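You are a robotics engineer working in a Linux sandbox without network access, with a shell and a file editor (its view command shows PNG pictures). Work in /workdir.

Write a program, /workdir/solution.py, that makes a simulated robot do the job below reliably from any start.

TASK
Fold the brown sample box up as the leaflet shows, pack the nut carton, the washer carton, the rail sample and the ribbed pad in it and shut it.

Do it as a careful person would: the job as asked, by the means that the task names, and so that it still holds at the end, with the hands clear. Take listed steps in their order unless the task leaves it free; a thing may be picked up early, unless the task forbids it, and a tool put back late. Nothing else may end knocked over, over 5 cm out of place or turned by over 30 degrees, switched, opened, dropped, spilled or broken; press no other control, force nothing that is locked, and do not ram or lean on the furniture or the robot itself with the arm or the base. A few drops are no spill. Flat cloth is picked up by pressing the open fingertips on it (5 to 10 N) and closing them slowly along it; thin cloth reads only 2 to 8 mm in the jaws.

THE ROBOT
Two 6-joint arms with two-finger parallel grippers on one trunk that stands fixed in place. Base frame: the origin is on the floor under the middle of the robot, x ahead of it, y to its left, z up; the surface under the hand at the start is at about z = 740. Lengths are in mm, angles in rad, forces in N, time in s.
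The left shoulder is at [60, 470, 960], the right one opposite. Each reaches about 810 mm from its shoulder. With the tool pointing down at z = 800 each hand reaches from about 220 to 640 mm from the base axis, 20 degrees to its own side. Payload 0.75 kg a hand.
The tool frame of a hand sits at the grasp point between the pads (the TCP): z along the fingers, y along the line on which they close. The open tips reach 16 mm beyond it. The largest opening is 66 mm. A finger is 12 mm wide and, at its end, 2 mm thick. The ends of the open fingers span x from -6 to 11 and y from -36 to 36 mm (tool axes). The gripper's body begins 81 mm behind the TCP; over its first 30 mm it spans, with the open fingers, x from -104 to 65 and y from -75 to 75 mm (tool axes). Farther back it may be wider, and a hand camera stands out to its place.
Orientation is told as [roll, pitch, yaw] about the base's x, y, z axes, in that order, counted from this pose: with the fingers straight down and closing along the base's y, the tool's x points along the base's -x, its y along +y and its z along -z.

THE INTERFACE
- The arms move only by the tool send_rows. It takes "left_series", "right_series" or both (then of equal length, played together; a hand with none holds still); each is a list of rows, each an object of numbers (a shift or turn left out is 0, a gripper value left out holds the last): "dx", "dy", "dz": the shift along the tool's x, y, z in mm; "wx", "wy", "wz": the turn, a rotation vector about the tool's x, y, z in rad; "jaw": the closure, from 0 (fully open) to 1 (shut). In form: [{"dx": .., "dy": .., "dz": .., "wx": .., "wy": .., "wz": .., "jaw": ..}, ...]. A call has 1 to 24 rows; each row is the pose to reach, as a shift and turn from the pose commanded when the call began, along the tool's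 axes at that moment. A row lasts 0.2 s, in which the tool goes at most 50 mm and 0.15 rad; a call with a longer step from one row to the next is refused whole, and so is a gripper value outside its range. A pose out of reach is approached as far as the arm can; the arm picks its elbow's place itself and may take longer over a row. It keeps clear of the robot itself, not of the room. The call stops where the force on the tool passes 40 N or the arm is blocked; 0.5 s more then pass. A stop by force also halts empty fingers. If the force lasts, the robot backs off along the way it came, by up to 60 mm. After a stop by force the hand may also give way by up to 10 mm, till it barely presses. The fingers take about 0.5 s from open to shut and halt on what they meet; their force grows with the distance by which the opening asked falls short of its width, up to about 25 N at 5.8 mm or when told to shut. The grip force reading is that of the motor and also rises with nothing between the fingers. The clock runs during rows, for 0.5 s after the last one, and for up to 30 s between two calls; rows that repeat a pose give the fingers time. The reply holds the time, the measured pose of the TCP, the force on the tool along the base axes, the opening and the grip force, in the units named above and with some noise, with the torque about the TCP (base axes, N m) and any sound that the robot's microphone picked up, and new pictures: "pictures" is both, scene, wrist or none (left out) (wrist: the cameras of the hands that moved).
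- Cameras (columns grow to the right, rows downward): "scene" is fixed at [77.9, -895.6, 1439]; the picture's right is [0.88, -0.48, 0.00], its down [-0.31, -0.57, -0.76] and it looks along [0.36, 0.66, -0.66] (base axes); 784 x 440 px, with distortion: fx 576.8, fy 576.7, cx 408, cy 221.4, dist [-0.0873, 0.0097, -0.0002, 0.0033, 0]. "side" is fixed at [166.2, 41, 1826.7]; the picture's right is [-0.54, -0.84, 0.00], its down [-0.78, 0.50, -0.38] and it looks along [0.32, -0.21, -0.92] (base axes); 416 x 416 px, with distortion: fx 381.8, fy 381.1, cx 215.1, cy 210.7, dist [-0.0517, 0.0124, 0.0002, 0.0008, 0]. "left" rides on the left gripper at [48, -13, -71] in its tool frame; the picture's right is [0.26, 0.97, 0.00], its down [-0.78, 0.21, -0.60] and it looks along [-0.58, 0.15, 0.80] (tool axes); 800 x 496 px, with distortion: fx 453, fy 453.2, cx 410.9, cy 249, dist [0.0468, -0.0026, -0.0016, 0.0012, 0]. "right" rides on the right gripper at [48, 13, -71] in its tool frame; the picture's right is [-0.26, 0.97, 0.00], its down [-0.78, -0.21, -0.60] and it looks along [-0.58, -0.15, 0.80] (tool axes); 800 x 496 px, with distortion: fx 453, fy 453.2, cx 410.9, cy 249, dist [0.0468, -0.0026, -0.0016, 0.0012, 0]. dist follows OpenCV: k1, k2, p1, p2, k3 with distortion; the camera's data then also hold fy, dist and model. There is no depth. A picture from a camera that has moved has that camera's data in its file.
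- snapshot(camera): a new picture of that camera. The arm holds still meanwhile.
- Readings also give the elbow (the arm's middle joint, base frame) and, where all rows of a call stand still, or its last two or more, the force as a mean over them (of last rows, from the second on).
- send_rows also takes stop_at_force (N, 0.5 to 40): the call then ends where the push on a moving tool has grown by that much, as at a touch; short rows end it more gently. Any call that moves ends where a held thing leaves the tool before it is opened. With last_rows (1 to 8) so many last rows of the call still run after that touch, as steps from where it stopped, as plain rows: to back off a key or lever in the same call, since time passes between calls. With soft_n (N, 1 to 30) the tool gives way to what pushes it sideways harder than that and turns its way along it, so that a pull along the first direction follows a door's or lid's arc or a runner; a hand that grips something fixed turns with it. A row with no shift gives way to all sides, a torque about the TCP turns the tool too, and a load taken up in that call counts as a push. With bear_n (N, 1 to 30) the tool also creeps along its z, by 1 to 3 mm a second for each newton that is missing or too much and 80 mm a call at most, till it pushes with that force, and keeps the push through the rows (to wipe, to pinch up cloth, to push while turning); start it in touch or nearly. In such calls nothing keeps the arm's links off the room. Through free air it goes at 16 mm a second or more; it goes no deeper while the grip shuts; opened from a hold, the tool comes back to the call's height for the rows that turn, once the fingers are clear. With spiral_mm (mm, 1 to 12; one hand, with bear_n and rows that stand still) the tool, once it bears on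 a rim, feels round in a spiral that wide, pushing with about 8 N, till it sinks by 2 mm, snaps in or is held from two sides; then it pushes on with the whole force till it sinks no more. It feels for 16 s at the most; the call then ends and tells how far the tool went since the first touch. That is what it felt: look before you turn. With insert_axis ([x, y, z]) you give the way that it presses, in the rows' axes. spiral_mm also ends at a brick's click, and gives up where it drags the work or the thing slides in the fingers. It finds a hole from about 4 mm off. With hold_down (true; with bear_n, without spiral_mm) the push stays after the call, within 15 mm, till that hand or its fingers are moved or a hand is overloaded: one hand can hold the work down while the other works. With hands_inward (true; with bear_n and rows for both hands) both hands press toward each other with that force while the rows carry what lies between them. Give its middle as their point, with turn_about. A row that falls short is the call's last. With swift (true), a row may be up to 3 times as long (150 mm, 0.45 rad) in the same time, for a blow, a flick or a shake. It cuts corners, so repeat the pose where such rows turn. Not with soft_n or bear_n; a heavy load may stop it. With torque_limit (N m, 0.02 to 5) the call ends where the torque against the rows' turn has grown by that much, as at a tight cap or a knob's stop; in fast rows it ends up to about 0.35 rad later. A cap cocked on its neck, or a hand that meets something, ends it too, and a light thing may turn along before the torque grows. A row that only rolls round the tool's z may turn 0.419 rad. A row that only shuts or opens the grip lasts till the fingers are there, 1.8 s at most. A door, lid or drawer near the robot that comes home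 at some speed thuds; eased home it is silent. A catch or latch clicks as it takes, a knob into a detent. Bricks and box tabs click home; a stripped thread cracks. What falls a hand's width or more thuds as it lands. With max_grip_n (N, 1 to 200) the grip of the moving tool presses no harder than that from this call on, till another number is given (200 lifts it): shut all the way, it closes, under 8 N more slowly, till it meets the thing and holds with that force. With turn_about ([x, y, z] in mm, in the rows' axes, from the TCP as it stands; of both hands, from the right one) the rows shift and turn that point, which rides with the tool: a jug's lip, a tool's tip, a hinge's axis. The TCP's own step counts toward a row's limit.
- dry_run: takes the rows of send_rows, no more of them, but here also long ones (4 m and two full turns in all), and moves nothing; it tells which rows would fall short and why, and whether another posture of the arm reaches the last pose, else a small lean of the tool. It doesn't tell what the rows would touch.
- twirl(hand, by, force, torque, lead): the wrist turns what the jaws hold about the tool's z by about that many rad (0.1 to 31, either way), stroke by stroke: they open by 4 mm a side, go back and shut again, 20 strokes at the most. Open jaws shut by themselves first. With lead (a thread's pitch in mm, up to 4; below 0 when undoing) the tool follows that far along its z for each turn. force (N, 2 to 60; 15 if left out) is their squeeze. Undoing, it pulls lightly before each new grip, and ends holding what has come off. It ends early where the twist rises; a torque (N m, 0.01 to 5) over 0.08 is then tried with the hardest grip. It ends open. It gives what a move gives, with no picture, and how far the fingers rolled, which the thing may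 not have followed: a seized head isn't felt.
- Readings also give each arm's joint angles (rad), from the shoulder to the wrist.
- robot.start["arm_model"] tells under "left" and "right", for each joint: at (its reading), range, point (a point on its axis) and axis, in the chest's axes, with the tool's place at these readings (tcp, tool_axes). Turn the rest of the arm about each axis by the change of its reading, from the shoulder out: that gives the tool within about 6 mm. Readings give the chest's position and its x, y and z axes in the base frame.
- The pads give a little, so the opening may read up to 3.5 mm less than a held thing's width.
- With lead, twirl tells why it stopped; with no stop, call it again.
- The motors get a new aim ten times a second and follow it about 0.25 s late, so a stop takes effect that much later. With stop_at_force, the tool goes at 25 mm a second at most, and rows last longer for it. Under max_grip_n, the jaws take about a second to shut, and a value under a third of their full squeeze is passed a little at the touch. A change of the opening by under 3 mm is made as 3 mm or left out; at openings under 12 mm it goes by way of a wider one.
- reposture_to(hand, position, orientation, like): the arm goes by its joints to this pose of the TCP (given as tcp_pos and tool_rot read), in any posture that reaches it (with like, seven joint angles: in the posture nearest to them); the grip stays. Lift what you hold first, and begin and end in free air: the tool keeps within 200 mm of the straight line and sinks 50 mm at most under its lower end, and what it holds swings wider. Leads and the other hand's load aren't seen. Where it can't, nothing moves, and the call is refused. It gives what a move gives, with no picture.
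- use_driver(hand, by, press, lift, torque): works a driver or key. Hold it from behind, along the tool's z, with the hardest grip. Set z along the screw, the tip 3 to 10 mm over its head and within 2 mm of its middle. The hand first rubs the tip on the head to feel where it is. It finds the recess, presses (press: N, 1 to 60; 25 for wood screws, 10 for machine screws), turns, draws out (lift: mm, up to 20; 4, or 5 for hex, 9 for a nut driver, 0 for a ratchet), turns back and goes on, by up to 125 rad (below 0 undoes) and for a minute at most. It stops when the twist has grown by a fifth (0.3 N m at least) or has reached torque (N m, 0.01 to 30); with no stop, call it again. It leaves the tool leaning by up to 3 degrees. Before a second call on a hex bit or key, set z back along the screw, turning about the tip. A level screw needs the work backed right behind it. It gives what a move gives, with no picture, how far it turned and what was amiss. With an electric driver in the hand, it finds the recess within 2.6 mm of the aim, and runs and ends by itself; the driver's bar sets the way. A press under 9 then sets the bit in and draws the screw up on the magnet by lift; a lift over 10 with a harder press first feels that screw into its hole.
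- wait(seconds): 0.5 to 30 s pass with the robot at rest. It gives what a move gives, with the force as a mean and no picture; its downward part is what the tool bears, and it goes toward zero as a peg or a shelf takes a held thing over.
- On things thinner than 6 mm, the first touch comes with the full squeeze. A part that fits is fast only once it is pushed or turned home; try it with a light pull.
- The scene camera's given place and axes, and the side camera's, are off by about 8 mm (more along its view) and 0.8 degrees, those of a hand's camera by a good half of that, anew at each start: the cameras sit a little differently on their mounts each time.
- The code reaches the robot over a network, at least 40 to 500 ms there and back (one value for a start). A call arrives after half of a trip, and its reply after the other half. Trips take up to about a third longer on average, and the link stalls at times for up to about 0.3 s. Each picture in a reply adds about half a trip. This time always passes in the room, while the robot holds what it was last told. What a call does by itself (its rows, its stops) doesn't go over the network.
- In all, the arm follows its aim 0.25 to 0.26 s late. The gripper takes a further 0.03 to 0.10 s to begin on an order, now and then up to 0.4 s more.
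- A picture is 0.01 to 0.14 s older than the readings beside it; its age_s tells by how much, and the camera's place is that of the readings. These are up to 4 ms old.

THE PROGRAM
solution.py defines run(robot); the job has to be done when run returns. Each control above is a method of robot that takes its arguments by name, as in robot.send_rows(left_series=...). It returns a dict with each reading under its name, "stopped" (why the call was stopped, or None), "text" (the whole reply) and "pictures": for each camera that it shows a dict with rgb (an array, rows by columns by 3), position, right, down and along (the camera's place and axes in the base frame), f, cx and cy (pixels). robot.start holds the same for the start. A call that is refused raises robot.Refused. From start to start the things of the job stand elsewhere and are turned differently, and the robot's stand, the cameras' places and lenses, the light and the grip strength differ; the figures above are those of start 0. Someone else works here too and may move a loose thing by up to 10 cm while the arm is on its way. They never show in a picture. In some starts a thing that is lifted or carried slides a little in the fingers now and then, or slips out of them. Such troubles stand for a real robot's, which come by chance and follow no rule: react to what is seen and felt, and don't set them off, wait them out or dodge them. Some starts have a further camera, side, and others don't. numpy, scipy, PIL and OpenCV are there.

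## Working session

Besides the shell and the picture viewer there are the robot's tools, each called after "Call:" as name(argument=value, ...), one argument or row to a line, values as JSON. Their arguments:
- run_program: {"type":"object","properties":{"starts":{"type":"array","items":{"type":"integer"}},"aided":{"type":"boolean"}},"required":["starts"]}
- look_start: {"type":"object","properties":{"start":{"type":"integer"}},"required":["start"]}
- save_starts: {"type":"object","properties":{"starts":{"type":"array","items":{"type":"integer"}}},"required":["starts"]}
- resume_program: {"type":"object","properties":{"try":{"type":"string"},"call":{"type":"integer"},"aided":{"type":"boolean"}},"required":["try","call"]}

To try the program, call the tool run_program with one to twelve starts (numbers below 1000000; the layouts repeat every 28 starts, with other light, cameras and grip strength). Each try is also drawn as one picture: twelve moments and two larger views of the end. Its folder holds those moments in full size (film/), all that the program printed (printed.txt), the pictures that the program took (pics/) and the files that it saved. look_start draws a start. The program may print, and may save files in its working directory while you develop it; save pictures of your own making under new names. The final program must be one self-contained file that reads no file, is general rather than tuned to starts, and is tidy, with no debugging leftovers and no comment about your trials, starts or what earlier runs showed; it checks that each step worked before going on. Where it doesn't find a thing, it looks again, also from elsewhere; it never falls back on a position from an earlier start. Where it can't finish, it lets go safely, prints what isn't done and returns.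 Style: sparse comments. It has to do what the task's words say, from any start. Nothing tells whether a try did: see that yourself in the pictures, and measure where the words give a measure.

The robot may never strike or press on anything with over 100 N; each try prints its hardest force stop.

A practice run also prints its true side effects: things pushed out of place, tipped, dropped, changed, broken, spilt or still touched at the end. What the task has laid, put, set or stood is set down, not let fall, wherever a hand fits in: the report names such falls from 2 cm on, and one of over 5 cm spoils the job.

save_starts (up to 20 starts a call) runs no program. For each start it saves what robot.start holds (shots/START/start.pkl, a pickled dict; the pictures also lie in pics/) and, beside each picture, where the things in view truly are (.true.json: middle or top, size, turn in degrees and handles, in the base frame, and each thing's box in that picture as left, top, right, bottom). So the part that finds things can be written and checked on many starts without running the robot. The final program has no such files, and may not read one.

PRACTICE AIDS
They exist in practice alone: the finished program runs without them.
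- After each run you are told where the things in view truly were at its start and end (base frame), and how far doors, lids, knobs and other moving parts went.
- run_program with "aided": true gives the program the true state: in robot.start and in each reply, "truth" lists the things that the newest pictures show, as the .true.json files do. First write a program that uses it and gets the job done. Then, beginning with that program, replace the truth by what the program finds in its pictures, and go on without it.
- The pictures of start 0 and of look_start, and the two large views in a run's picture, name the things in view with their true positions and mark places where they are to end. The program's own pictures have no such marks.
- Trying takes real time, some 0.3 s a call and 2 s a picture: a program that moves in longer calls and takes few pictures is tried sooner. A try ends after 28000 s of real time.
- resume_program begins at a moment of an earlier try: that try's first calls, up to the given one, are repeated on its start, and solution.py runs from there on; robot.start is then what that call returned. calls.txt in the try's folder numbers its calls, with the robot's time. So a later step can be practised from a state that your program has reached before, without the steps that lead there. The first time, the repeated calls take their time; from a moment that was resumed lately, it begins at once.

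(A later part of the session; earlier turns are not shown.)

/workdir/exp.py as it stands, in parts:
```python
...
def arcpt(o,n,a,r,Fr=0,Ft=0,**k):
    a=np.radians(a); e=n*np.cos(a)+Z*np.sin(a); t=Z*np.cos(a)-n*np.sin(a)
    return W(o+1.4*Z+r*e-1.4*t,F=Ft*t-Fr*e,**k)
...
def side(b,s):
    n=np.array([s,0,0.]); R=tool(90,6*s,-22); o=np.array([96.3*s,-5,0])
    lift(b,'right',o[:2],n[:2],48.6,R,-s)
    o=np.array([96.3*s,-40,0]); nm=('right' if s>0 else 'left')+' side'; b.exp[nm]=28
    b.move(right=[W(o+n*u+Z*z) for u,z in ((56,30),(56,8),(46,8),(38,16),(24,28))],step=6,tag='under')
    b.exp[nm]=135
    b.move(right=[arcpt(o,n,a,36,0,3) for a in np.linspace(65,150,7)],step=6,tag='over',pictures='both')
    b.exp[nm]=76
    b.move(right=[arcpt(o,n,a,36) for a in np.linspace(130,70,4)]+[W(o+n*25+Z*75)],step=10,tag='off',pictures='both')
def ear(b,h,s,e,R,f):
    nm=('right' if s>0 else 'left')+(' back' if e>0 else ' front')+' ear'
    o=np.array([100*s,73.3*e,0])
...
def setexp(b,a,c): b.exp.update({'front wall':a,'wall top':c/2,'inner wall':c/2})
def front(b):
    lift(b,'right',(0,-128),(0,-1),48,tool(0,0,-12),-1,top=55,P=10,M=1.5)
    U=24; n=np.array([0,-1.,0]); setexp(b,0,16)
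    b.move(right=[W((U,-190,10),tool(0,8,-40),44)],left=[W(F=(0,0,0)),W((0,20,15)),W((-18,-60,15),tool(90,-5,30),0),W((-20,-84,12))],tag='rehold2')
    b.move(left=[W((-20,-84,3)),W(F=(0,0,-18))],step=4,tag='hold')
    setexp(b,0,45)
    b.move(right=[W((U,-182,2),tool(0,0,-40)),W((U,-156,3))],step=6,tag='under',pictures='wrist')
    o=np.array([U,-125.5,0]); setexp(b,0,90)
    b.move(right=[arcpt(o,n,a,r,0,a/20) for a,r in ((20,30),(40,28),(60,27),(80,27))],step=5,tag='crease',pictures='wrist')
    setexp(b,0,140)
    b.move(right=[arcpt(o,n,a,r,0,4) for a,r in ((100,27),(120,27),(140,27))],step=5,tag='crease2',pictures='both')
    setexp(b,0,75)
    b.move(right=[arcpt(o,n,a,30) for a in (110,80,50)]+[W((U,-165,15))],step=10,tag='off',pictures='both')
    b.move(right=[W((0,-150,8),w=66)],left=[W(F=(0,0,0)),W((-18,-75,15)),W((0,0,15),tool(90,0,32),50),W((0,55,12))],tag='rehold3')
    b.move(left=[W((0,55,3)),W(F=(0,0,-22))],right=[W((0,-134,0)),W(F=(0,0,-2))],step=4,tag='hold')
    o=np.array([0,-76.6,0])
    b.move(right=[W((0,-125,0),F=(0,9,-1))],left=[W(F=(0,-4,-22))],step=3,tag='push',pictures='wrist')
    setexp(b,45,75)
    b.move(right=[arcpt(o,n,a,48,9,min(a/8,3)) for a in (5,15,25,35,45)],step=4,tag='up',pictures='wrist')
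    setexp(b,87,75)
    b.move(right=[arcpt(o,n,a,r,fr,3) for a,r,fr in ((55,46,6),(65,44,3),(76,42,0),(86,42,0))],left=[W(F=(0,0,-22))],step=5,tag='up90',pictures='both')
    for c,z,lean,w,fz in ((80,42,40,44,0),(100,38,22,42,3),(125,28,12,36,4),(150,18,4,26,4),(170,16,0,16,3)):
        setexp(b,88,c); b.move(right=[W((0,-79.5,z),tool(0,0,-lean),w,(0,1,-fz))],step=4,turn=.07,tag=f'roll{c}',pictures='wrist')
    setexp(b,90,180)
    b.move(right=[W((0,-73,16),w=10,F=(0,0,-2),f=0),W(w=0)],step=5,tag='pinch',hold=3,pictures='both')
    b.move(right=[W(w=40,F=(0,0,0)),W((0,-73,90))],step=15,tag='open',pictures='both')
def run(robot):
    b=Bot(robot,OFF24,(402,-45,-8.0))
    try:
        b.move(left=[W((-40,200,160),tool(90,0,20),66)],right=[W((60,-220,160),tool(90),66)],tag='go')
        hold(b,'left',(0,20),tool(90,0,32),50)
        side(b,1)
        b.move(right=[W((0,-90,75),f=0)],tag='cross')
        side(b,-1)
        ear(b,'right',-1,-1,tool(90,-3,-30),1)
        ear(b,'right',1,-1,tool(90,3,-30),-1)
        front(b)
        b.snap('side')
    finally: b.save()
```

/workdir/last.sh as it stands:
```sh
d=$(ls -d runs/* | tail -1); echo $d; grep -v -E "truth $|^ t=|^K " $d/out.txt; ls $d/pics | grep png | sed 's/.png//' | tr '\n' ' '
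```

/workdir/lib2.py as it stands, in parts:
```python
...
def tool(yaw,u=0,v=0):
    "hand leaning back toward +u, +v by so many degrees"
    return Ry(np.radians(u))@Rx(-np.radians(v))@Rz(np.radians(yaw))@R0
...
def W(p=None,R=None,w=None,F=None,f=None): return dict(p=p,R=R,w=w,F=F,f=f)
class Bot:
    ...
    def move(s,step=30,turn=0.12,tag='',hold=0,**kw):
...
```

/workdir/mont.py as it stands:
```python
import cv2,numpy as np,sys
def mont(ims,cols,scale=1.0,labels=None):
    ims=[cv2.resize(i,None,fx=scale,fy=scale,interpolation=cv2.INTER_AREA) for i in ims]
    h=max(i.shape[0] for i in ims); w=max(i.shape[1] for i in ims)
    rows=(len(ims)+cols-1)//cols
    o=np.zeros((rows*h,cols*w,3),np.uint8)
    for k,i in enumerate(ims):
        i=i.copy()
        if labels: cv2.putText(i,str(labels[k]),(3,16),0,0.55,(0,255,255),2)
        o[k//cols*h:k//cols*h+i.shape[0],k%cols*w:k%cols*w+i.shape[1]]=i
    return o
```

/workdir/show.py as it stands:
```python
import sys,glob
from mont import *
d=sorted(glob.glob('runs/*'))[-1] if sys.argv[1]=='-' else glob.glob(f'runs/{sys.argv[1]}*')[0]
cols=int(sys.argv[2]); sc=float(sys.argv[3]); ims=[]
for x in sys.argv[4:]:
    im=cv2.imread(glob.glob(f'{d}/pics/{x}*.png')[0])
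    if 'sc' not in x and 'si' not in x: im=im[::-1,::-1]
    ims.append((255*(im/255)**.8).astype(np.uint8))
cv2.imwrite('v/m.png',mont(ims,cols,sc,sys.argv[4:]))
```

```bash
cd /workdir; sh last.sh | tail -62
```

```text
ear off t=72.8 r at [ -63.4 -106.2   77.1] lag [0.3 1.4 2.4] 0.7deg F [-0.  1. -7.] w 66.0
      truth left front ear=79
ear near t=75.2 r at [ 120.  -113.6    8. ] lag [-6.7 -1.7 -4.4] 1.1deg F [-6. -4.  3.] w 66.0
ear45 t=78.0 r at [  69.8 -101.8   15.4] lag [-2.5  3.2  2.4] 0.4deg F [10.  5. -6.] w 66.0
      truth right front ear=54, right side=79
ear90 t=80.1 r at [ 54.4 -73.2  12.7] lag [-3.6  3.9 -0.2] 0.6deg F [-5. -7.  4.] w 66.0
      truth right front ear=95, right side=69
ear t=82.2 r at [ 69. -44.  13.] lag [0.7 1.7 0. ] 0.3deg F [-8. -7.  3.] w 66.0
      truth right front ear=137, right side=59
ear off t=85.6 r at [  64.2 -107.1   76.8] lag [0.5 0.9 1.6] 0.5deg F [ 6.  6. -6.] w 66.0
      truth right front ear=70
near t=90.6 r at [  -0.3 -180.3   10. ] lag [-0.4  1.7  0. ] 0.3deg F [1. 1. 4.] w 66.0
down t=92.4 r at [  -0.5 -179.2    0. ] lag [-0.4  0.8  0.1] 0.3deg F [-1. -3.  9.] w 66.0
push t=93.9 l at [ 0.7 19.7  1.2] lag [ 0.7 -0.3 -1.8] 1.7deg F [ 5.  3. 22.] w 50.8
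push t=93.9 r at [  -1.  -176.4    0.3] lag [-0.2 -0.4  0.6] 1.6deg F [ -7. -22.  10.] w 66.0
lift t=96.3 r at [  -1.  -174.    18.9] lag [-0.1 -2.5 -2.3] 1.8deg F [ -0. -15.  -6.] w 66.0
      truth inner wall=8, wall top=8, front wall=3
lift t=98.8 r at [  -0.9 -157.5   41.3] lag [ 0.  -0.9  1.7] 1.7deg F [ -1. -12.   1.] w 66.0
      truth box [402.0, -44.0, 741.0] -8.0 tilt 0, inner wall=18, wall top=35, front wall=-0
back t=100.5 l at [ 0.7 20.1  1.4] lag [ 0.7  0.1 -1.7] 1.8deg F [ 2. -1. 23.] w 51.0
back t=100.5 r at [   0.9 -180.8   35.8] lag [0.9 2.1 2.7] 0.7deg F [ 7.  7. -5.] w 66.0
      truth inner wall=4, wall top=13
rehold2 t=104.1 l at [-22.7 -84.3  10.3] lag [-2.7 -0.3 -1.7] 0.4deg F [-11.  12.   3.] w 0.0
rehold2 t=104.1 r at [  21.9 -188.3    9.6] lag [-2.   1.6 -0.4] 0.5deg F [-2. -0.  2.] w 44.0
      truth box [401.0, -45.0, 742.0] -8.0 tilt 0
hold t=106.6 l at [-21.5 -85.6   0.5] lag [-1.5 -1.6 -2.5] 1.5deg F [ 2. -4. 15.] w 0.0
under t=108.8 r at [  23.6 -157.1    1.9] lag [-0.3 -1.1 -0.9] 0.5deg F [-5. -5.  3.] w 44.2
      truth inner wall=6, wall top=16
crease t=111.5 r at [  27.1 -136.1   27.5] lag [ 3.5 -4.1  0.1] 1.3deg F [-1. -9. -6.] w 45.0
      truth box [400.0, -42.0, 741.0] -6.0 tilt 0, front wall=10, inner wall=13, wall top=35
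crease2 t=113.5 r at [  33.9 -123.1   12.2] lag [ 10.4 -16.7  -7.6] 1.9deg F [ -4. -17.   4.] w 45.2
      truth box [398.0, -37.0, 742.0] -2.0 tilt 0, inner wall=10, front wall=6
off t=116.4 r at [  22.8 -163.    14.5] lag [-1.1  2.  -0.4] 0.1deg F [1. 1. 3.] w 44.0
      truth box [398.0, -38.0, 742.0] -2.0 tilt 0, inner wall=6, front wall=0, wall top=17
rehold3 t=119.8 l at [ 1.5 55.4 11.2] lag [ 1.5  0.4 -0.8] 0.3deg F [11. -8. -6.] w 50.2
rehold3 t=119.8 r at [  -0.  -148.2   10.6] lag [-0.2  1.8  2.6] 0.4deg F [ 6.  3. -7.] w 66.0
      truth box [395.0, -35.0, 742.0] -3.0 tilt 0, wall top=19, front wall=3
hold t=122.7 l at [ 1.2 56.2  1.6] lag [ 1.2  1.2 -1.4] 1.2deg F [-4.  1. 22.] w 50.0
hold t=122.7 r at [   0.9 -135.9    0.7] lag [ 1.4 -2.1  0.6] 0.9deg F [ -6. -10.  12.] w 65.6
      truth box [396.0, -33.0, 741.0] -3.0 tilt 0, wall top=18, front wall=4
push t=124.3 l at [ 1.  55.9  1.6] lag [ 1.   0.9 -1.4] 1.3deg F [ 2.  3. 23.] w 50.2
push t=124.3 r at [ -11.3 -112.1    2.5] lag [-11.4  12.6   2.9] 1.2deg F [-4. -7.  4.] w 66.0
      truth wall top=25, front wall=10, inner wall=9
up t=128.1 r at [ -13.6 -101.6   31.7] lag [-13.6   9.7  -2.4] 1.3deg F [  1.  -1. -11.] w 66.0
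      truth box [396.0, -33.0, 742.0] -3.0 tilt 0, inner wall=6, wall top=18, front wall=43
up90 t=130.6 l at [ 1.  56.   1.7] lag [ 1.   1.  -1.4] 1.5deg F [-1.  1. 23.] w 50.2
up90 t=130.6 r at [ -5.1 -79.   41.5] lag [-4.7  1.8 -1.5] 1.0deg F [ -7. -11.   4.] w 66.0
      truth box [396.0, -33.0, 741.0] -3.0 tilt 0, front wall=74, left front ear=82, right front ear=80
roll80 t=132.3 r at [ -1.9 -79.4  41.5] lag [-1.8  0.4 -0.3] 0.3deg F [ 1. -2.  4.] w 44.6
roll100 t=134.2 r at [ -0.9 -81.7  34. ] lag [-0.8 -2.3 -4.1] 0.4deg F [ -6. -10.   2.] w 41.8
      truth front wall=66, left front ear=79, right front ear=76
roll125 t=136.0 r at [ -0.2 -82.5  22.7] lag [-0.1 -2.8 -5.3] 0.6deg F [ -5. -10.   2.] w 36.4
      truth front wall=62, right front ear=74
roll150 t=137.7 r at [  0.4 -83.1  13.7] lag [ 0.4 -3.3 -4.3] 0.7deg F [ -7. -12.   3.] w 26.4
      truth front wall=64, right front ear=75
roll170 t=139.2 r at [  0.7 -81.7  12.4] lag [ 0.8 -2.  -3.6] 0.7deg F [ -5. -10.   3.] w 16.4
      truth front wall=68, right front ear=77
pinch t=141.1 r at [ -3.5 -67.5  14. ] lag [-3.5  5.5 -1.9] 1.8deg F [ 8. 14. -2.] w 2.2
      truth box [394.0, -34.0, 741.0] -4.0 tilt 0, front wall=86, wall top=11, inner wall=1, right front ear=89, left front ear=88
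open t=143.5 r at [ -0.4 -73.8  88.7] lag [-0.4 -0.8 -1.3] 0.2deg F [ 1.  0. -7.] w 40.0
      truth inner wall=6, wall top=19, front wall=62, right front ear=73, left front ear=79
000_left 000_right 000_scene 000_side 009_right 011_right 012_left 012_right 015_right 015_scene 016_right 016_scene 022_right 023_right 025_left 025_right 028_right 028_scene 029_right 029_scene 031_right 032_right 034_right 034_scene 035_right 035_scene 037_right 039_right 040_right 040_scene 041_right 041_scene 046_right 048_right 049_left 049_right 053_right 054_right 056_right 056_scene 057_right 057_scene 061_left 061_right 062_right 063_left 063_right 063_scene 064_right 065_right 066_right 067_right 069_right 070_right 070_scene 071_right 071_scene 072_side 
```

```bash
cd /workdir; python3 show.py - 2 0.8 054_right 056_right 057_right 057_scene
```

```text
(no output)
```

View /workdir/v/m.png

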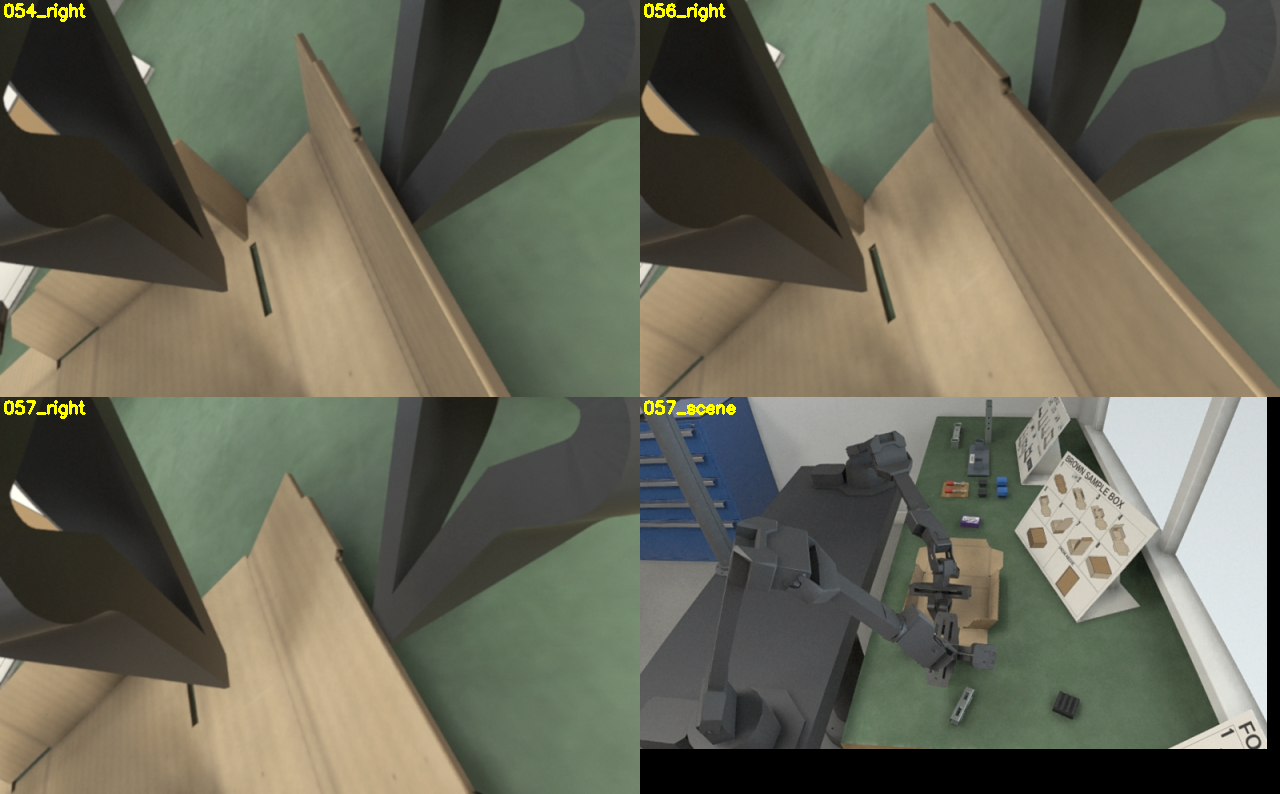

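```bash
cd /workdir; python3 - <<'E'
s=open('exp.py').read()
a=s.index('def front(b):'); z=s.index('def run(robot):')
s=s[:a]+'''def front(b):
    n=np.array([0,-1.,0]); o=np.array([0,-126.,0]); L=50; R=tool(0,0,-4); H=np.array([0,0,-26.])
    b.move(right=[W((0,-182,70),R,66,(0,0,0),-1),W((0,-182,10))],left=[W(F=(0,0,0)),W((0,20,12)),W((0,55,12))],tag='near')
    b.move(right=[W((0,-180,0)),W(F=-3*Z)],left=[W((0,55,3)),W(F=H)],step=3,tag='down')
    b.move(right=[W(o+n*L,F=-10*n-2*Z)],left=[W(F=H+5*n)],step=2,tag='push')
    b.move(right=[arcpt(o,n,a,L,10,min(a/20,1)*1.5) for a in np.linspace(5,52,8)],step=4,tag='lift',pictures='wrist')
    setexp(b,0,90)
    b.move(right=[W((0,v,z),F=(0,fv,fz)) for v,z,fv,fz in ((-150,39,7,-3),(-140,38,6,-1),(-128,37,5,0))],left=[W(F=H+3*n)],step=4,tag='crease',pictures='wrist')
    setexp(b,0,140)
    b.move(right=[arcpt(o,n,a,38,0,4) for a in (105,120,135,145)],step=5,tag='crease2',pictures='both')
    setexp(b,0,70)
    b.move(right=[arcpt(o,n,a,38) for a in (120,95,70)]+[W((0,-152,15),tool(0,0,-30))],left=[W(F=H)],step=10,tag='off',pictures='both')
    b.move(right=[W((0,-134,0)),W(F=(0,0,-2))],step=4,tag='down')
    o=np.array([0,-76.6,0])
    b.move(right=[W((0,-126,0),F=(0,9,-1))],left=[W(F=H+4*n)],step=3,tag='push',pictures='wrist')
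    setexp(b,45,70)
    b.move(right=[arcpt(o,n,a,49,9,min(a/8,3),R=tool(0,0,-30-a/4.5)) for a in (5,15,25,35,45)],step=4,tag='up',pictures='wrist')
    setexp(b,87,70)
    b.move(right=[arcpt(o,n,a,r,fr,4,R=tool(0,0,-l)) for a,r,fr,l in ((55,46,6,43),(65,43,3,46),(76,41,0,50),(88,40,0,50))],left=[W(F=H+2*n)],step=5,tag='up90',pictures='both')
    for c,z,lean,w,fv,fz in ((60,38,46,43,4,0),(90,32,28,40,3,3),(120,26,16,33,2,5),(145,21,7,24,1,5),(170,18,0,14,0,3)):
        setexp(b,88,c); b.move(right=[W((0,-79.,z),tool(0,0,-lean),w,(0,fv,-fz))],step=4,turn=.07,tag=f'roll{c}',pictures='wrist')
    setexp(b,90,180)
    b.move(right=[W((0,-73,18),w=10,F=(0,0,-2),f=0),W(w=0)],left=[W(F=H)],step=5,tag='pinch',hold=3,pictures='both')
    b.move(right=[W(w=40,F=(0,0,0)),W((0,-73,90))],step=15,tag='open',pictures='both')
'''+s[z:]
open('exp.py','w').write(s)
E
cat lib2.py exp.py > solution.py; python3 fake.py 24 | tail -18
```

```text
ear90 r:finger+/left front ear=-1
ear r:finger+/left front ear=-5
ear45 r:finger-/right front ear=-1
ear90 r:finger-/right front ear=-1
ear r:finger-/right front ear=-5
push r:finger-/inner wall=-0 r:finger+/front wall=2
crease r:finger-/inner wall=-1
crease2 r:finger-/inner wall=-1
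down r:finger-/wall top=4 r:finger-/inner wall=4
push r:finger-/inner wall=-2 r:finger-/wall top=-2 r:finger-/front wall=1
up r:finger-/wall top=0 r:finger-/front wall=1 r:finger-/inner wall=4
up90 r:finger-/front wall=-1
roll60 r:finger+/inner wall=-1 r:finger-/front wall=-0
roll90 r:finger+/inner wall=-1 r:finger-/front wall=-0
roll120 r:finger+/inner wall=-1 r:finger-/front wall=0
roll145 r:finger+/inner wall=-1 r:finger-/front wall=0
roll170 r:finger+/inner wall=-1 r:finger-/front wall=0 r:finger-/wall top=3
pinch r:finger-/front wall=-3 r:finger+/inner wall=-2 r:finger-/wall top=-1 r:finger+/wall top=-1 r:finger-/inner wall=2 r:finger+/front wall=2
```

Call:
run_program(
  starts=[24],
  aided=true,
)

```text
start 24: the program crashed; ended at 124 s after 46 calls; force stops 1, the hardest at 41 N; side effects: sb box is still touched; sb box front is still touched; sb box inner is still touched; picture: runs/026_start24/film.png
truly, at the start (base frame, mm): brown sample box middle [402.0, -45.0, 741.0], turned -8.0 degrees; nut carton middle [432.0, 356.0, 749.0], turned 172.0 degrees; brown sample box inside top [402.0, -43.0, 743.0], turned -8.0 degrees; washer carton middle [293.0, 285.0, 749.0], turned -59.0 degrees; rail sample middle [441.0, -330.0, 750.0], turned -111.0 degrees; ribbed pad middle [659.0, -319.0, 749.0], turned 154.0 degrees; brown sample box left front ear middle [268.0, -130.0, 741.0], turned to -0.0 degrees (shut 90.0, open 0.0); brown sample box front wall middle [388.0, -145.0, 741.0], turned to -0.0 degrees (shut 90.0, open 0.0); brown sample box wall top middle [384.0, -172.0, 741.0], turned to -0.0 degrees (shut 90.0, open 0.0); brown sample box inner wall middle [381.0, -198.0, 741.0], turned to 0.0 degrees (shut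 90.0, open 0.0); brown sample box left side middle [282.0, -28.0, 741.0], turned to 0.0 degrees (shut 90.0, open 0.0); brown sample box left back ear middle [296.0, 71.0, 741.0], turned to 0.0 degrees (shut 90.0, open 0.0); brown sample box right front ear middle [507.0, -162.0, 741.0], turned to -0.0 degrees (shut 90.0, open 0.0); brown sample box left lid wing middle [319.0, 168.0, 741.0], turned to 0.0 degrees (shut 90.0, open 0.0); brown sample box right side middle [521.0, -61.0, 741.0], turned to 0.0 degrees (shut 90.0, open 0.0); brown sample box back wall middle [415.0, 55.0, 741.0], turned to -0.0 degrees (shut 90.0, open 0.0)
truly, at the end (base frame, mm): brown sample box middle [405.0, -44.0, 741.0], turned -7.0 degrees; nut carton middle [432.0, 356.0, 749.0], turned 172.0 degrees; brown sample box inside top [405.0, -43.0, 743.0], turned -7.0 degrees; washer carton middle [293.0, 285.0, 749.0], turned -59.0 degrees; rail sample middle [441.0, -330.0, 750.0], turned -111.0 degrees; ribbed pad middle [659.0, -319.0, 749.0], turned 154.0 degrees; brown sample box inner wall middle [399.0, -90.0, 800.0], turned to 64.5 degrees (shut 90.0, open 0.0); brown sample box wall top middle [396.0, -113.0, 793.0], turned to 6.5 degrees (shut 90.0, open 0.0); brown sample box back wall middle [418.0, 56.0, 742.0], turned to 0.2 degrees (shut 90.0, open 0.0); brown sample box front wall middle [395.0, -117.0, 765.0], turned to 97.4 degrees (shut 90.0, open 0.0); brown sample box left front ear middle [318.0, -93.0, 773.0], turned to 118.9 degrees (shut 90.0, open 0.0); brown sample box right front ear middle [478.0, -113.0, 773.0], turned to 120.3 degrees (shut 90.0, open 0.0); brown sample box right back ear middle [522.0, 42.0, 764.0], turned to -1.0 degrees (shut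 90.0, open 0.0); brown sample box left back ear middle [312.0, 68.0, 764.0], turned to -3.8 degrees (shut 90.0, open 0.0); brown sample box left side middle [301.0, -31.0, 764.0], turned to 70.9 degrees (shut 90.0, open 0.0); brown sample box right side middle [509.0, -58.0, 764.0], turned to 68.6 degrees (shut 90.0, open 0.0)
truly, parts that move: brown sample box left front ear turns from 90 (shut) to 0 (open) degrees: -0 at the start, -9.8 to 153.2 on the way, 118.9 at the end; brown sample box front wall turns from 90 (shut) to 0 (open) degrees: -0 at the start, -0.1 to 98.1 on the way, 97.4 at the end; brown sample box wall top turns from 90 (shut) to 0 (open) degrees: -0 at the start, -0 to 21.4 on the way, 6.5 at the end; brown sample box inner wall turns from 90 (shut) to 0 (open) degrees: 0 at the start, 0 to 140.6 on the way, 64.5 at the end; brown sample box left side turns from 90 (shut) to 0 (open) degrees: 0 at the start, 0 to 140.4 on the way, 70.9 at the end; brown sample box left back ear turns from 90 (shut) to 0 (open) degrees: 0 at the start, -9.7 to 0.1 on the way, -3.8 at the end; brown sample box right front ear turns from 90 (shut) to 0 (open) degrees: -0 at the start, -2.5 to 136.2 on the way, 120.3 at the end; brown sample box left lid wing turns from 90 (shut) to 0 (open) degrees: 0 at the start, 0 to 0 on the way, 0 at the end
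Traceback (most recent call last):
  File "solution.py", line 179, in run
    front(b)
    ~~~~~^^^
  File "solution.py", line 165, in front
    setexp(b,88,c); b.move(right=[W((0,-79.,z),tool(0,0,-lean),w,(0,fv,-fz))],step=4,turn=.07,tag=f'roll{c}',pictures='wrist')
                    ~~~~~~^^^^^^^^^^^^^^^^^^^^^^^^^^^^^^^^^^^^^^^^^^^^^^^^^^^^^^^^^^^^^^^^^^^^^^^^^^^^^^^^^^^^^^^^^^^^^^^^^^^^
  File "solution.py", line 101, in move
    if r['stopped'] or 'out of reach' in r['text']: raise RuntimeError('stopped')
                                                    ^^^^^^^^^^^^^^^^^^^^^^^^^^^^^
RuntimeError: stopped
```

```bash
cd /workdir; sh last.sh | sed -n '/^ear off t=85/,$p'
```

```text
ear off t=85.4 r at [  63.3 -106.8   76.9] lag [-0.4  1.3  1.9] 0.6deg F [ 7.  7. -6.] w 66.0
      truth right front ear=70
near t=90.7 l at [-0.2 55.3 11.5] lag [-0.2  0.3 -0.5] 0.4deg F [11. -9. -7.] w 49.0
near t=90.7 r at [  -1.  -180.7   10.4] lag [-1.   1.3  0.5] 0.2deg F [1. 1. 4.] w 66.0
      truth box [402.0, -46.0, 741.0] -8.0 tilt 0
down t=93.8 l at [ 1.  56.1  1.5] lag [ 1.   1.1 -1.6] 1.3deg F [ 1. -2. 26.] w 48.8
down t=93.8 r at [-1.500e+00 -1.791e+02 -1.000e-01] lag [-1.3  0.9 -0.1] 0.4deg F [-4. -4.  8.] w 66.0
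      truth box [403.0, -46.0, 741.0] -8.0 tilt 0
push t=95.3 l at [ 1.  56.   1.4] lag [ 1.   1.  -1.7] 1.4deg F [ 5.  3. 28.] w 48.8
push t=95.3 r at [-1.700e+00 -1.779e+02 -1.000e-01] lag [-1.  -1.9  0.1] 1.4deg F [ -7. -24.  11.] w 66.0
lift t=99.3 r at [  -1.5 -156.    42.1] lag [-0.7  1.8  3. ] 2.0deg F [ -2. -10.   2.] w 66.0
      truth inner wall=38, wall top=21
crease t=102.0 l at [ 0.9 56.1  1.5] lag [ 0.9  1.1 -1.5] 1.6deg F [-5.  6. 26.] w 48.8
crease t=102.0 r at [  -1.9 -113.    44.5] lag [-2.  14.7  9. ] 2.6deg F [-2. -6.  8.] w 65.8
      truth inner wall=104, wall top=12
crease2 t=104.8 r at [ -2.3 -90.9  23.9] lag [-2.2  4.7  0.1] 0.9deg F [-4. -8.  4.] w 66.0
      truth inner wall=141, wall top=14, right front ear=72
off t=107.8 l at [ 0.9 56.2  1.6] lag [ 0.9  1.2 -1.5] 1.9deg F [-3.  1. 26.] w 48.8
off t=107.8 r at [   0.5 -150.4   18.2] lag [0.1 1.6 3.4] 0.8deg F [ 6.  4. -6.] w 66.0
      truth inner wall=73, wall top=8, right front ear=70
down t=110.6 r at [  -0.  -134.4    0.6] lag [ 0.4 -0.5  0.7] 0.7deg F [-8. -8. 10.] w 66.0
push t=112.1 l at [ 1.1 56.4  1.4] lag [ 1.1  1.4 -1.6] 1.8deg F [ 2.  3. 26.] w 48.8
push t=112.1 r at [   1.2 -130.8    0.8] lag [ 2.5 -4.9  1. ] 2.3deg F [-10. -26.  15.] w 66.0
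      truth front wall=2
up t=116.0 r at [  -9.  -104.2   34.2] lag [-9.1  8.  -0.8] 0.7deg F [ 7.  2. -8.] w 66.0
      truth box [403.0, -45.0, 743.0] -8.0 tilt 1, back wall=1, front wall=49
up90 t=118.6 l at [ 1.1 56.7  1.5] lag [ 1.1  1.7 -1.5] 1.9deg F [ 3.  1. 28.] w 48.8
up90 t=118.6 r at [ -6.1 -77.7  39.5] lag [-5.7  1.7 -1.8] 1.0deg F [ -8. -11.   5.] w 66.0
      truth box [403.0, -45.0, 741.0] -8.0 tilt 0, inner wall=61, wall top=6, back wall=0, front wall=90, left front ear=102, right front ear=108, right side=61
roll60 t=120.5 r at [ -3.3 -76.1  38.3] lag [-3.   2.9  0.7] 0.9deg F [-6. -9.  4.] w 43.4
      truth wall top=4, inner wall=58, front wall=93, left front ear=104, left side=69, right side=63
roll90 t=122.4 r at [ -1.8 -73.5  43.2] lag [-1.9  5.3 11.7] 1.4deg F [-14. -19.  22.] w 40.2
      truth wall top=13, inner wall=55, front wall=98, left front ear=116, right front ear=122, left side=72, right side=67
roll120 t=123.8 r at [ -0.  -70.1  49.2] lag [-0.2 10.  26.1] 7.6deg F [4. 3. 7.] w 37.0
   ! stops so far: 1, the hardest at 41 N
   ! stopped in row 3 (right hand): the force on the tool passed its limit at 41 N (the readings are from after the stop); the commanded pose is now the measured one
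   STOP stopped in row 3 (right hand): the force on the tool passed its limit at 41 N (the readings are from after the stop); the commanded pose is now the measured one
      truth box [405.0, -44.0, 741.0] -7.0 tilt 0, inner wall=64, wall top=6, left front ear=119, right front ear=120, left side=71, right side=69
000_left 000_right 000_scene 000_side 009_right 011_right 012_left 012_right 015_right 015_scene 016_right 016_scene 022_right 023_right 025_left 025_right 028_right 028_scene 029_right 029_scene 031_right 032_right 034_right 034_scene 035_right 035_scene 037_right 039_right 040_right 040_scene 041_right 041_scene 046_right 048_left 048_right 049_right 049_scene 050_left 050_right 050_scene 052_left 052_right 053_right 055_left 055_right 055_scene 056_right 057_right 058_right 
```

```bash
cd /workdir; python3 - <<'E'
s=open('exp.py').read()
s=s.replace('''np.linspace(65,150,7)],step=6,tag='over',pictures='both')
''','''np.linspace(65,150,7)],step=6,tag='over',pictures='both')
    b.exp[nm]=165
    b.move(right=[arcpt(o,n,160,38,0,6),arcpt(o,n,168,40,0,9)],step=4,tag='over2',pictures='both')
    b.move(right=[arcpt(o,n,170,40,0,15)],step=4,tag='over3',pictures='both')
''')
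s=s.replace("np.linspace(130,70,4)]+[W(o+n*25+Z*75)]","np.linspace(150,70,5)]+[W(o+n*25+Z*75)]")
s=s.replace("((55,46,6,43),(65,43,3,46),(76,41,0,50),(88,40,0,50))","((55,46,6,43),(65,43,3,46),(76,41,0,50),(85,40,0,50))").replace("arcpt(o,n,a,r,fr,4,R","arcpt(o,n,a,r,fr,3,R").replace("((60,38,46,43,4,0),(90,32,28,40,3,3),(120,26,16,33,2,5)","((60,38,46,43,2,0),(90,32,28,40,1,2),(120,26,16,33,1,4)")
open('exp.py','w').write(s)
E
cat lib2.py exp.py > solution.py; python3 fake.py 24 | grep -E "over|off"
```

```text
over r:finger-/right side=-1 LR:stalk/mount=21
over2 r:finger-/right side=-1 LR:stalk/mount=15
over3 r:finger-/right side=-1 LR:stalk/mount=14
off LR:stalk/mount=15
over r:finger+/left side=-1
over2 r:finger+/left side=-1 LR:stalk/mount=19
over3 r:finger+/left side=-1 LR:stalk/mount=19
off LR:stalk/mount=20
```

Call:
run_program(
  starts=[24],
  aided=true,
)

```text
start 24: the program crashed; ended at 63 s after 24 calls; force stops 1, the hardest at 40 N; side effects: sb box is still touched; sb box left side is still touched; picture: runs/027_start24/film.png
truly, at the start (base frame, mm): brown sample box middle [402.0, -45.0, 741.0], turned -8.0 degrees; nut carton middle [432.0, 356.0, 749.0], turned 172.0 degrees; brown sample box inside top [402.0, -43.0, 743.0], turned -8.0 degrees; washer carton middle [293.0, 285.0, 749.0], turned -59.0 degrees; rail sample middle [441.0, -330.0, 750.0], turned -111.0 degrees; ribbed pad middle [659.0, -319.0, 749.0], turned 154.0 degrees; brown sample box left front ear middle [268.0, -130.0, 741.0], turned to -0.0 degrees (shut 90.0, open 0.0); brown sample box front wall middle [388.0, -145.0, 741.0], turned to -0.0 degrees (shut 90.0, open 0.0); brown sample box wall top middle [384.0, -172.0, 741.0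], turned to -0.0 degrees (shut 90.0, open 0.0); brown sample box inner wall middle [381.0, -198.0, 741.0], turned to 0.0 degrees (shut 90.0, open 0.0); brown sample box left side middle [282.0, -28.0, 741.0], turned to 0.0 degrees (shut 90.0, open 0.0); brown sample box left back ear middle [296.0, 71.0, 741.0], turned to 0.0 degrees (shut 90.0, open 0.0); brown sample box right front ear middle [507.0, -162.0, 741.0], turned to -0.0 degrees (shut 90.0, open 0.0); brown sample box left lid wing middle [319.0, 168.0, 741.0], turned to 0.0 degrees (shut 90.0, open 0.0); brown sample box right side middle [521.0, -61.0, 741.0], turned to 0.0 degrees (shut 90.0, open 0.0); brown sample box back wall middle [415.0, 55.0, 741.0], turned to -0.0 degrees (shut 90.0, open 0.0)
truly, at the end (base frame, mm): brown sample box middle [402.0, -45.0, 741.0], turned -8.0 degrees; nut carton middle [432.0, 356.0, 749.0], turned 172.0 degrees; brown sample box inside top [402.0, -43.0, 743.0], turned -8.0 degrees; washer carton middle [293.0, 285.0, 749.0], turned -59.0 degrees; rail sample middle [441.0, -330.0, 750.0], turned -111.0 degrees; ribbed pad middle [659.0, -319.0, 749.0], turned 154.0 degrees; brown sample box left side middle [327.0, -34.0, 753.0], turned to 151.2 degrees (shut 90.0, open 0.0); brown sample box left front ear middle [304.0, -125.0, 772.0], turned to -47.3 degrees (shut 90.0, open 0.0); brown sample box back wall middle [416.0, 55.0, 742.0], turned to 0.1 degrees (shut 90.0, open 0.0); brown sample box front wall middle [388.0, -145.0, 742.0], turned to 0.0 degrees (shut 90.0, open 0.0); brown sample box right side middle [500.0, -59.0, 766.0], turned to 84.5 degrees (shut 90.0, open 0.0); brown sample box wall top middle [384.0, -172.0, 742.0], turned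 to -0.0 degrees (shut 90.0, open 0.0); brown sample box left back ear middle [331.0, 58.0, 770.0], turned to -47.3 degrees (shut 90.0, open 0.0); brown sample box inner wall middle [380.0, -198.0, 742.0], turned to -0.0 degrees (shut 90.0, open 0.0); brown sample box right back ear middle [525.0, 36.0, 764.0], turned to -26.3 degrees (shut 90.0, open 0.0); brown sample box right front ear middle [499.0, -159.0, 764.0], turned to -26.3 degrees (shut 90.0, open 0.0)
truly, parts that move: brown sample box left front ear turns from 90 (shut) to 0 (open) degrees: -0 at the start, -47.5 to -0 on the way, -47.3 at the end; brown sample box front wall turns from 90 (shut) to 0 (open) degrees: -0 at the start, -0 to -0 on the way, 0 at the end; brown sample box wall top turns from 90 (shut) to 0 (open) degrees: -0 at the start, -0 to -0 on the way, -0 at the end; brown sample box inner wall turns from 90 (shut) to 0 (open) degrees: 0 at the start, 0 to 0 on the way, -0 at the end; brown sample box left side turns from 90 (shut) to 0 (open) degrees: 0 at the start, 0 to 151.4 on the way, 151.2 at the end; brown sample box left back ear turns from 90 (shut) to 0 (open) degrees: 0 at the start, -47.5 to 0.1 on the way, -47.3 at the end; brown sample box right front ear turns from 90 (shut) to 0 (open) degrees: -0 at the start, -33.9 to -0 on the way, -26.3 at the end; brown sample box left lid wing turns from 90 (shut) to 0 (open) degrees: 0 at the start, 0 to 0 on the way, 0 at the end
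Traceback (most recent call last):
  File "solution.py", line 179, in run
    side(b,-1)
    ~~~~^^^^^^
  File "solution.py", line 123, in side
    b.move(right=[arcpt(o,n,160,38,0,6),arcpt(o,n,168,40,0,9)],step=4,tag='over2',pictures='both')
    ~~~~~~^^^^^^^^^^^^^^^^^^^^^^^^^^^^^^^^^^^^^^^^^^^^^^^^^^^^^^^^^^^^^^^^^^^^^^^^^^^^^^^^^^^^^^^^
  File "solution.py", line 101, in move
    if r['stopped'] or 'out of reach' in r['text']: raise RuntimeError('stopped')
                                                    ^^^^^^^^^^^^^^^^^^^^^^^^^^^^^
RuntimeError: stopped
```

```bash
cd /workdir; sh last.sh | grep -v -E "^(near|down|push|hold|go|cross|back|lift|under) " | head -90
```

```text
runs/027_start24
      truth box [402.0, -45.0, 741.0] -8.0 tilt 0
      truth box [401.0, -46.0, 741.0] -8.0 tilt 0, right side=27
      truth right side=62
      truth right side=28
      truth right side=54
over t=30.7 r at [ 74.1 -41.8  25.4] lag [ 8.2 -1.5  4.7] 0.7deg F [7. 1. 8.] w 66.0
      truth right side=136, right front ear=-2, right back ear=-2
over2 t=32.6 r at [ 71.3 -41.6  21.7] lag [13.7 -1.3 10. ] 1.8deg F [ 7.  2. 18.] w 66.0
      truth right side=144, right front ear=-18, right back ear=-18
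over3 t=34.2 r at [ 69.7 -41.9  19.3] lag [12.5 -1.9  8.8] 1.6deg F [ 2. -4. 22.] w 66.0
      truth right side=149, right front ear=-34, right back ear=-34
off t=38.8 r at [120.7 -39.2  73.2] lag [-0.6  1.  -1.6] 0.5deg F [ 0.  1. -6.] w 66.0
      truth right side=84, right front ear=-26, right back ear=-26
      truth left side=23
      truth left side=58
      truth left side=27
      truth left side=50
over t=61.0 r at [-70.7 -37.9  24.5] lag [-4.9  2.6  4.1] 1.0deg F [-10. -12.  16.] w 66.0
      truth left side=141, left front ear=-11, left back ear=-11
over2 t=63.0 r at [-67.2 -37.   19.8] lag [-9.8  4.3  8.9] 2.3deg F [2. 0. 4.] w 66.0
   ! stops so far: 1, the hardest at 40 N
   ! stopped in row 4 (right hand): the force on the tool passed its limit at 40 N (the readings are from after the stop); the commanded pose is now the measured one
   STOP stopped in row 4 (right hand): the force on the tool passed its limit at 40 N (the readings are from after the stop); the commanded pose is now the measured one
      truth box [402.0, -45.0, 741.0] -8.0 tilt 0, left side=151, left front ear=-48, left back ear=-48
000_left 000_right 000_scene 000_side 009_right 011_right 012_left 012_right 015_right 015_scene 016_right 016_scene 017_right 017_scene 018_right 018_scene 024_right 025_right 027_left 027_right 030_right 030_scene 031_right 031_scene 
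```

```bash
cd /workdir; python3 - <<'E'
s=open('exp.py').read()
s=s.replace('''    b.move(right=[arcpt(o,n,160,38,0,6),arcpt(o,n,168,40,0,9)],step=4,tag='over2',pictures='both')
    b.move(right=[arcpt(o,n,170,40,0,15)],step=4,tag='over3',pictures='both')
''','''    if s>0: b.move(right=[W()],hold=50,tag='over wait',pictures='both')
    else:
        for k in range(2):
            b.move(right=[arcpt(o,n,a,36) for a in np.linspace(130,55,4)],step=10,tag='rel',pictures='both')
            b.move(right=[arcpt(o,n,a,36,0,3) for a in np.linspace(65,150,7)],step=10,tag='over',pictures='both')
''')
open('exp.py','w').write(s)
E
cat lib2.py exp.py > solution.py; python3 fake.py 24 | grep -E "over|off"
```

```text
over r:finger-/right side=-1 LR:stalk/mount=21
over wait LR:stalk/mount=21
off LR:stalk/mount=21
over r:finger+/left side=-1
```

Call:
run_program(
  starts=[24],
  aided=true,
)

```text
start 24: the program crashed; ended at 148 s after 53 calls; force stops 1, the hardest at 40 N; side effects: sb box is still touched; sb box front is still touched; sb box inner is still touched; picture: runs/028_start24/film.png
truly, at the start (base frame, mm): brown sample box middle [402.0, -45.0, 741.0], turned -8.0 degrees; nut carton middle [432.0, 356.0, 749.0], turned 172.0 degrees; brown sample box inside top [402.0, -43.0, 743.0], turned -8.0 degrees; washer carton middle [293.0, 285.0, 749.0], turned -59.0 degrees; rail sample middle [441.0, -330.0, 750.0], turned -111.0 degrees; ribbed pad middle [659.0, -319.0, 749.0], turned 154.0 degrees; brown sample box left front ear middle [268.0, -130.0, 741.0], turned to -0.0 degrees (shut 90.0, open 0.0); brown sample box front wall middle [388.0, -145.0, 741.0], turned to -0.0 degrees (shut 90.0, open 0.0); brown sample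 box wall top middle [384.0, -172.0, 741.0], turned to -0.0 degrees (shut 90.0, open 0.0); brown sample box inner wall middle [381.0, -198.0, 741.0], turned to 0.0 degrees (shut 90.0, open 0.0); brown sample box left side middle [282.0, -28.0, 741.0], turned to 0.0 degrees (shut 90.0, open 0.0); brown sample box left back ear middle [296.0, 71.0, 741.0], turned to 0.0 degrees (shut 90.0, open 0.0); brown sample box right front ear middle [507.0, -162.0, 741.0], turned to -0.0 degrees (shut 90.0, open 0.0); brown sample box left lid wing middle [319.0, 168.0, 741.0], turned to 0.0 degrees (shut 90.0, open 0.0); brown sample box right side middle [521.0, -61.0, 741.0], turned to 0.0 degrees (shut 90.0, open 0.0); brown sample box back wall middle [415.0, 55.0, 741.0], turned to -0.0 degrees (shut 90.0, open 0.0)
truly, at the end (base frame, mm): brown sample box middle [404.0, -44.0, 741.0], turned -8.0 degrees; nut carton middle [432.0, 356.0, 749.0], turned 172.0 degrees; brown sample box inside top [404.0, -42.0, 743.0], turned -8.0 degrees; washer carton middle [293.0, 285.0, 749.0], turned -59.0 degrees; rail sample middle [441.0, -330.0, 750.0], turned -111.0 degrees; ribbed pad middle [659.0, -319.0, 749.0], turned 154.0 degrees; brown sample box wall top middle [394.0, -117.0, 793.0], turned to 9.0 degrees (shut 90.0, open 0.0); brown sample box inner wall middle [397.0, -93.0, 798.0], turned to 74.1 degrees (shut 90.0, open 0.0); brown sample box back wall middle [417.0, 56.0, 742.0], turned to 0.2 degrees (shut 90.0, open 0.0); brown sample box front wall middle [394.0, -119.0, 766.0], turned to 92.7 degrees (shut 90.0, open 0.0); brown sample box right front ear middle [468.0, -121.0, 771.0], turned to 101.2 degrees (shut 90.0, open 0.0); brown sample box left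 front ear middle [321.0, -100.0, 771.0], turned to 104.7 degrees (shut 90.0, open 0.0); brown sample box right back ear middle [518.0, 42.0, 765.0], turned to -0.9 degrees (shut 90.0, open 0.0); brown sample box left back ear middle [312.0, 69.0, 764.0], turned to -8.2 degrees (shut 90.0, open 0.0); brown sample box right side middle [505.0, -57.0, 765.0], turned to 77.1 degrees (shut 90.0, open 0.0); brown sample box left side middle [302.0, -31.0, 765.0], turned to 76.6 degrees (shut 90.0, open 0.0)
truly, parts that move: brown sample box left front ear turns from 90 (shut) to 0 (open) degrees: -0 at the start, -18.1 to 153.2 on the way, 104.7 at the end; brown sample box front wall turns from 90 (shut) to 0 (open) degrees: -0 at the start, -0.2 to 93 on the way, 92.7 at the end; brown sample box wall top turns from 90 (shut) to 0 (open) degrees: -0 at the start, -0 to 23.9 on the way, 9 at the end; brown sample box inner wall turns from 90 (shut) to 0 (open) degrees: 0 at the start, 0 to 138.3 on the way, 74.1 at the end; brown sample box left side turns from 90 (shut) to 0 (open) degrees: 0 at the start, 0 to 143.7 on the way, 76.6 at the end; brown sample box left back ear turns from 90 (shut) to 0 (open) degrees: 0 at the start, -18.1 to 0.1 on the way, -8.2 at the end; brown sample box right front ear turns from 90 (shut) to 0 (open) degrees: -0 at the start, -7.1 to 142 on the way, 101.2 at the end; brown sample box left lid wing turns from 90 (shut) to 0 (open) degrees: 0 at the start, 0 to 0 on the way, 0 at the end
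Traceback (most recent call last):
  File "solution.py", line 185, in run
    front(b)
    ~~~~~^^^
  File "solution.py", line 171, in front
    setexp(b,88,c); b.move(right=[W((0,-79.,z),tool(0,0,-lean),w,(0,fv,-fz))],step=4,turn=.07,tag=f'roll{c}',pictures='wrist')
                    ~~~~~~^^^^^^^^^^^^^^^^^^^^^^^^^^^^^^^^^^^^^^^^^^^^^^^^^^^^^^^^^^^^^^^^^^^^^^^^^^^^^^^^^^^^^^^^^^^^^^^^^^^^
  File "solution.py", line 101, in move
    if r['stopped'] or 'out of reach' in r['text']: raise RuntimeError('stopped')
                                                    ^^^^^^^^^^^^^^^^^^^^^^^^^^^^^
RuntimeError: stopped
```

```bash
cd /workdir; sh last.sh | grep -v -E "^(near|down|push|hold|go|cross|back|lift|under|ear near|ear45|ear90) | l at " | head -90
```

```text
runs/028_start24
      truth box [402.0, -45.0, 741.0] -8.0 tilt 0
      truth box [401.0, -45.0, 741.0] -8.0 tilt 0, right side=27
      truth right side=60
      truth right side=28
      truth right side=53
over t=30.7 r at [ 73.8 -41.2  25. ] lag [ 7.9 -1.1  4.1] 0.8deg F [ 4. -1.  7.] w 66.0
      truth right side=136, right front ear=-3, right back ear=-3
      truth right side=137, right front ear=-5, right back ear=-5
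      truth right front ear=-7, right back ear=-7
over wait t=43.4 r at [ 72.8 -41.7  24.4] lag [ 7.  -1.6  3.5] 0.8deg F [ 4. -1.  6.] w 66.0
      truth right side=138
off t=47.2 r at [120.6 -39.6  72.3] lag [-0.7  0.5 -2.5] 0.3deg F [ 1.  1. -7.] w 66.0
      truth right side=82, right front ear=-1, right back ear=-1
      truth left side=24
      truth left side=59
      truth left side=27
      truth left side=49
over t=70.0 r at [-70.7 -37.6  24.2] lag [-4.9  3.   3.8] 1.0deg F [-11. -11.  16.] w 66.0
      truth left side=141, left front ear=-12, left back ear=-12
rel t=72.6 r at [-116.3  -38.8   31.9] lag [1.8 1.2 1.9] 0.3deg F [ 4.  5. -3.] w 66.0
      truth left side=73, left front ear=-4, left back ear=-4
over t=75.0 r at [-68.9 -38.5  24.5] lag [-3.2  2.   4.1] 0.9deg F [-11. -15.  17.] w 66.0
      truth left side=143, left front ear=-16, left back ear=-16
rel t=77.6 r at [-115.6  -38.7   33.4] lag [2.4 1.4 3.4] 0.4deg F [ 4.  5. -1.] w 66.0
      truth left side=78, left front ear=-7, left back ear=-7
over t=80.1 r at [-68.1 -39.5  24.5] lag [-2.3  1.   4.1] 0.9deg F [-11. -12.  16.] w 66.0
      truth left side=144, left front ear=-18, left back ear=-18
off t=83.9 r at [-120.9  -39.6   76.2] lag [0.3 0.3 1.4] 0.5deg F [ 3.  6. -5.] w 66.0
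      truth left side=81, left front ear=-8, left back ear=-8
      truth left front ear=44, left side=84
      truth left front ear=97, left side=81
ear t=92.8 r at [-78.1 -40.4  12.9] lag [-9.7  5.4 -0.4] 0.6deg F [-3. -6.  4.] w 66.0
      truth left front ear=153, left side=72
ear off t=96.2 r at [ -64.1 -106.3   77.5] lag [-0.5  1.4  2.6] 0.5deg F [-0. -0. -7.] w 66.0
      truth left front ear=79
      truth right front ear=53, right side=85
      truth right front ear=98, right side=82
ear t=105.6 r at [ 69.2 -43.8  14. ] lag [0.9 1.7 0.8] 0.5deg F [-8. -7.  3.] w 66.0
      truth right front ear=142, right side=75
ear off t=109.0 r at [  63.5 -106.3   76.3] lag [-0.1  1.6  1.4] 0.5deg F [ 7.  6. -6.] w 66.0
      truth right front ear=73, right side=74
      truth box [402.0, -45.0, 741.0] -8.0 tilt 0
      truth box [402.0, -46.0, 741.0] -8.0 tilt 0
      truth inner wall=34, wall top=24
crease t=125.8 r at [  -0.9 -113.5   45. ] lag [-1.1 14.3  9.6] 2.8deg F [-3. -5.  9.] w 65.8
      truth box [402.0, -45.0, 741.0] -8.0 tilt 0, inner wall=100, wall top=14
crease2 t=128.6 r at [ -1.3 -90.3  24.2] lag [-1.2  5.3  0.4] 0.9deg F [-5. -9.  5.] w 66.0
      truth inner wall=138, right front ear=79, wall top=16
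off t=131.6 r at [ 1.000e-01 -1.511e+02  1.720e+01] lag [-0.1  1.   2.1] 0.4deg F [ 8.  6. -7.] w 66.0
      truth inner wall=72, wall top=9, right front ear=73
      truth front wall=2
up t=139.5 r at [  -8.9 -103.9   34. ] lag [-9.1  8.3 -0.9] 0.9deg F [  9.   5. -10.] w 66.0
      truth box [402.0, -45.0, 742.0] -8.0 tilt 1, front wall=50, right front ear=74
up90 t=142.0 r at [ -4.3 -81.3  38.9] lag [-3.8  0.3 -2.3] 1.0deg F [ -7. -10.   5.] w 66.0
      truth box [403.0, -45.0, 741.0] -8.0 tilt 0, inner wall=67, wall top=8, front wall=85, left front ear=94, right front ear=91
roll60 t=143.9 r at [ -0.5 -78.6  38.1] lag [-0.2  0.6  0.3] 0.8deg F [-6. -9.  5.] w 43.4
      truth wall top=6, inner wall=64, front wall=88, right front ear=93, left front ear=96, left side=73
roll90 t=145.8 r at [  1.6 -76.7  42.2] lag [ 1.5  2.3 10.7] 1.1deg F [-13. -17.  21.] w 40.4
      truth wall top=12, inner wall=66, front wall=93, right front ear=101, left front ear=105, left side=75, right side=76
roll120 t=147.4 r at [  2.9 -74.4  47.4] lag [ 2.8  5.  23.2] 5.1deg F [3. 1. 5.] w 34.8
   ! stops so far: 1, the hardest at 40 N
   ! stopped in row 3 (right hand): the force on the tool passed its limit at 40 N (the readings are from after the stop); the commanded pose is now the measured one
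   STOP stopped in row 3 (right hand): the force on the tool passed its limit at 40 N (the readings are from after the stop); the commanded pose is now the measured one
      truth box [404.0, -44.0, 741.0] -8.0 tilt 0, wall top=9, inner wall=74, left side=77
000_left 000_right 000_scene 000_side 009_right 011_right 012_left 012_right 015_right 015_scene 020_right 020_scene 021_right 021_scene 027_right 028_right 030_left 030_right 033_right 033_scene 034_right 034_scene 035_right 035_scene 036_right 036_scene 037_right 037_scene 038_right 038_scene 040_right 041_right 043_right 043_scene 044_right 044_scene 046_right 048_right 049_right 049_scene 050_right 050_scene 055_right 056_left 056_right 058_right 058_scene 059_left 059_right 059_scene 061_left 061_right 062_right 064_left 064_right 064_scene 065_right 066_right 067_right 
```

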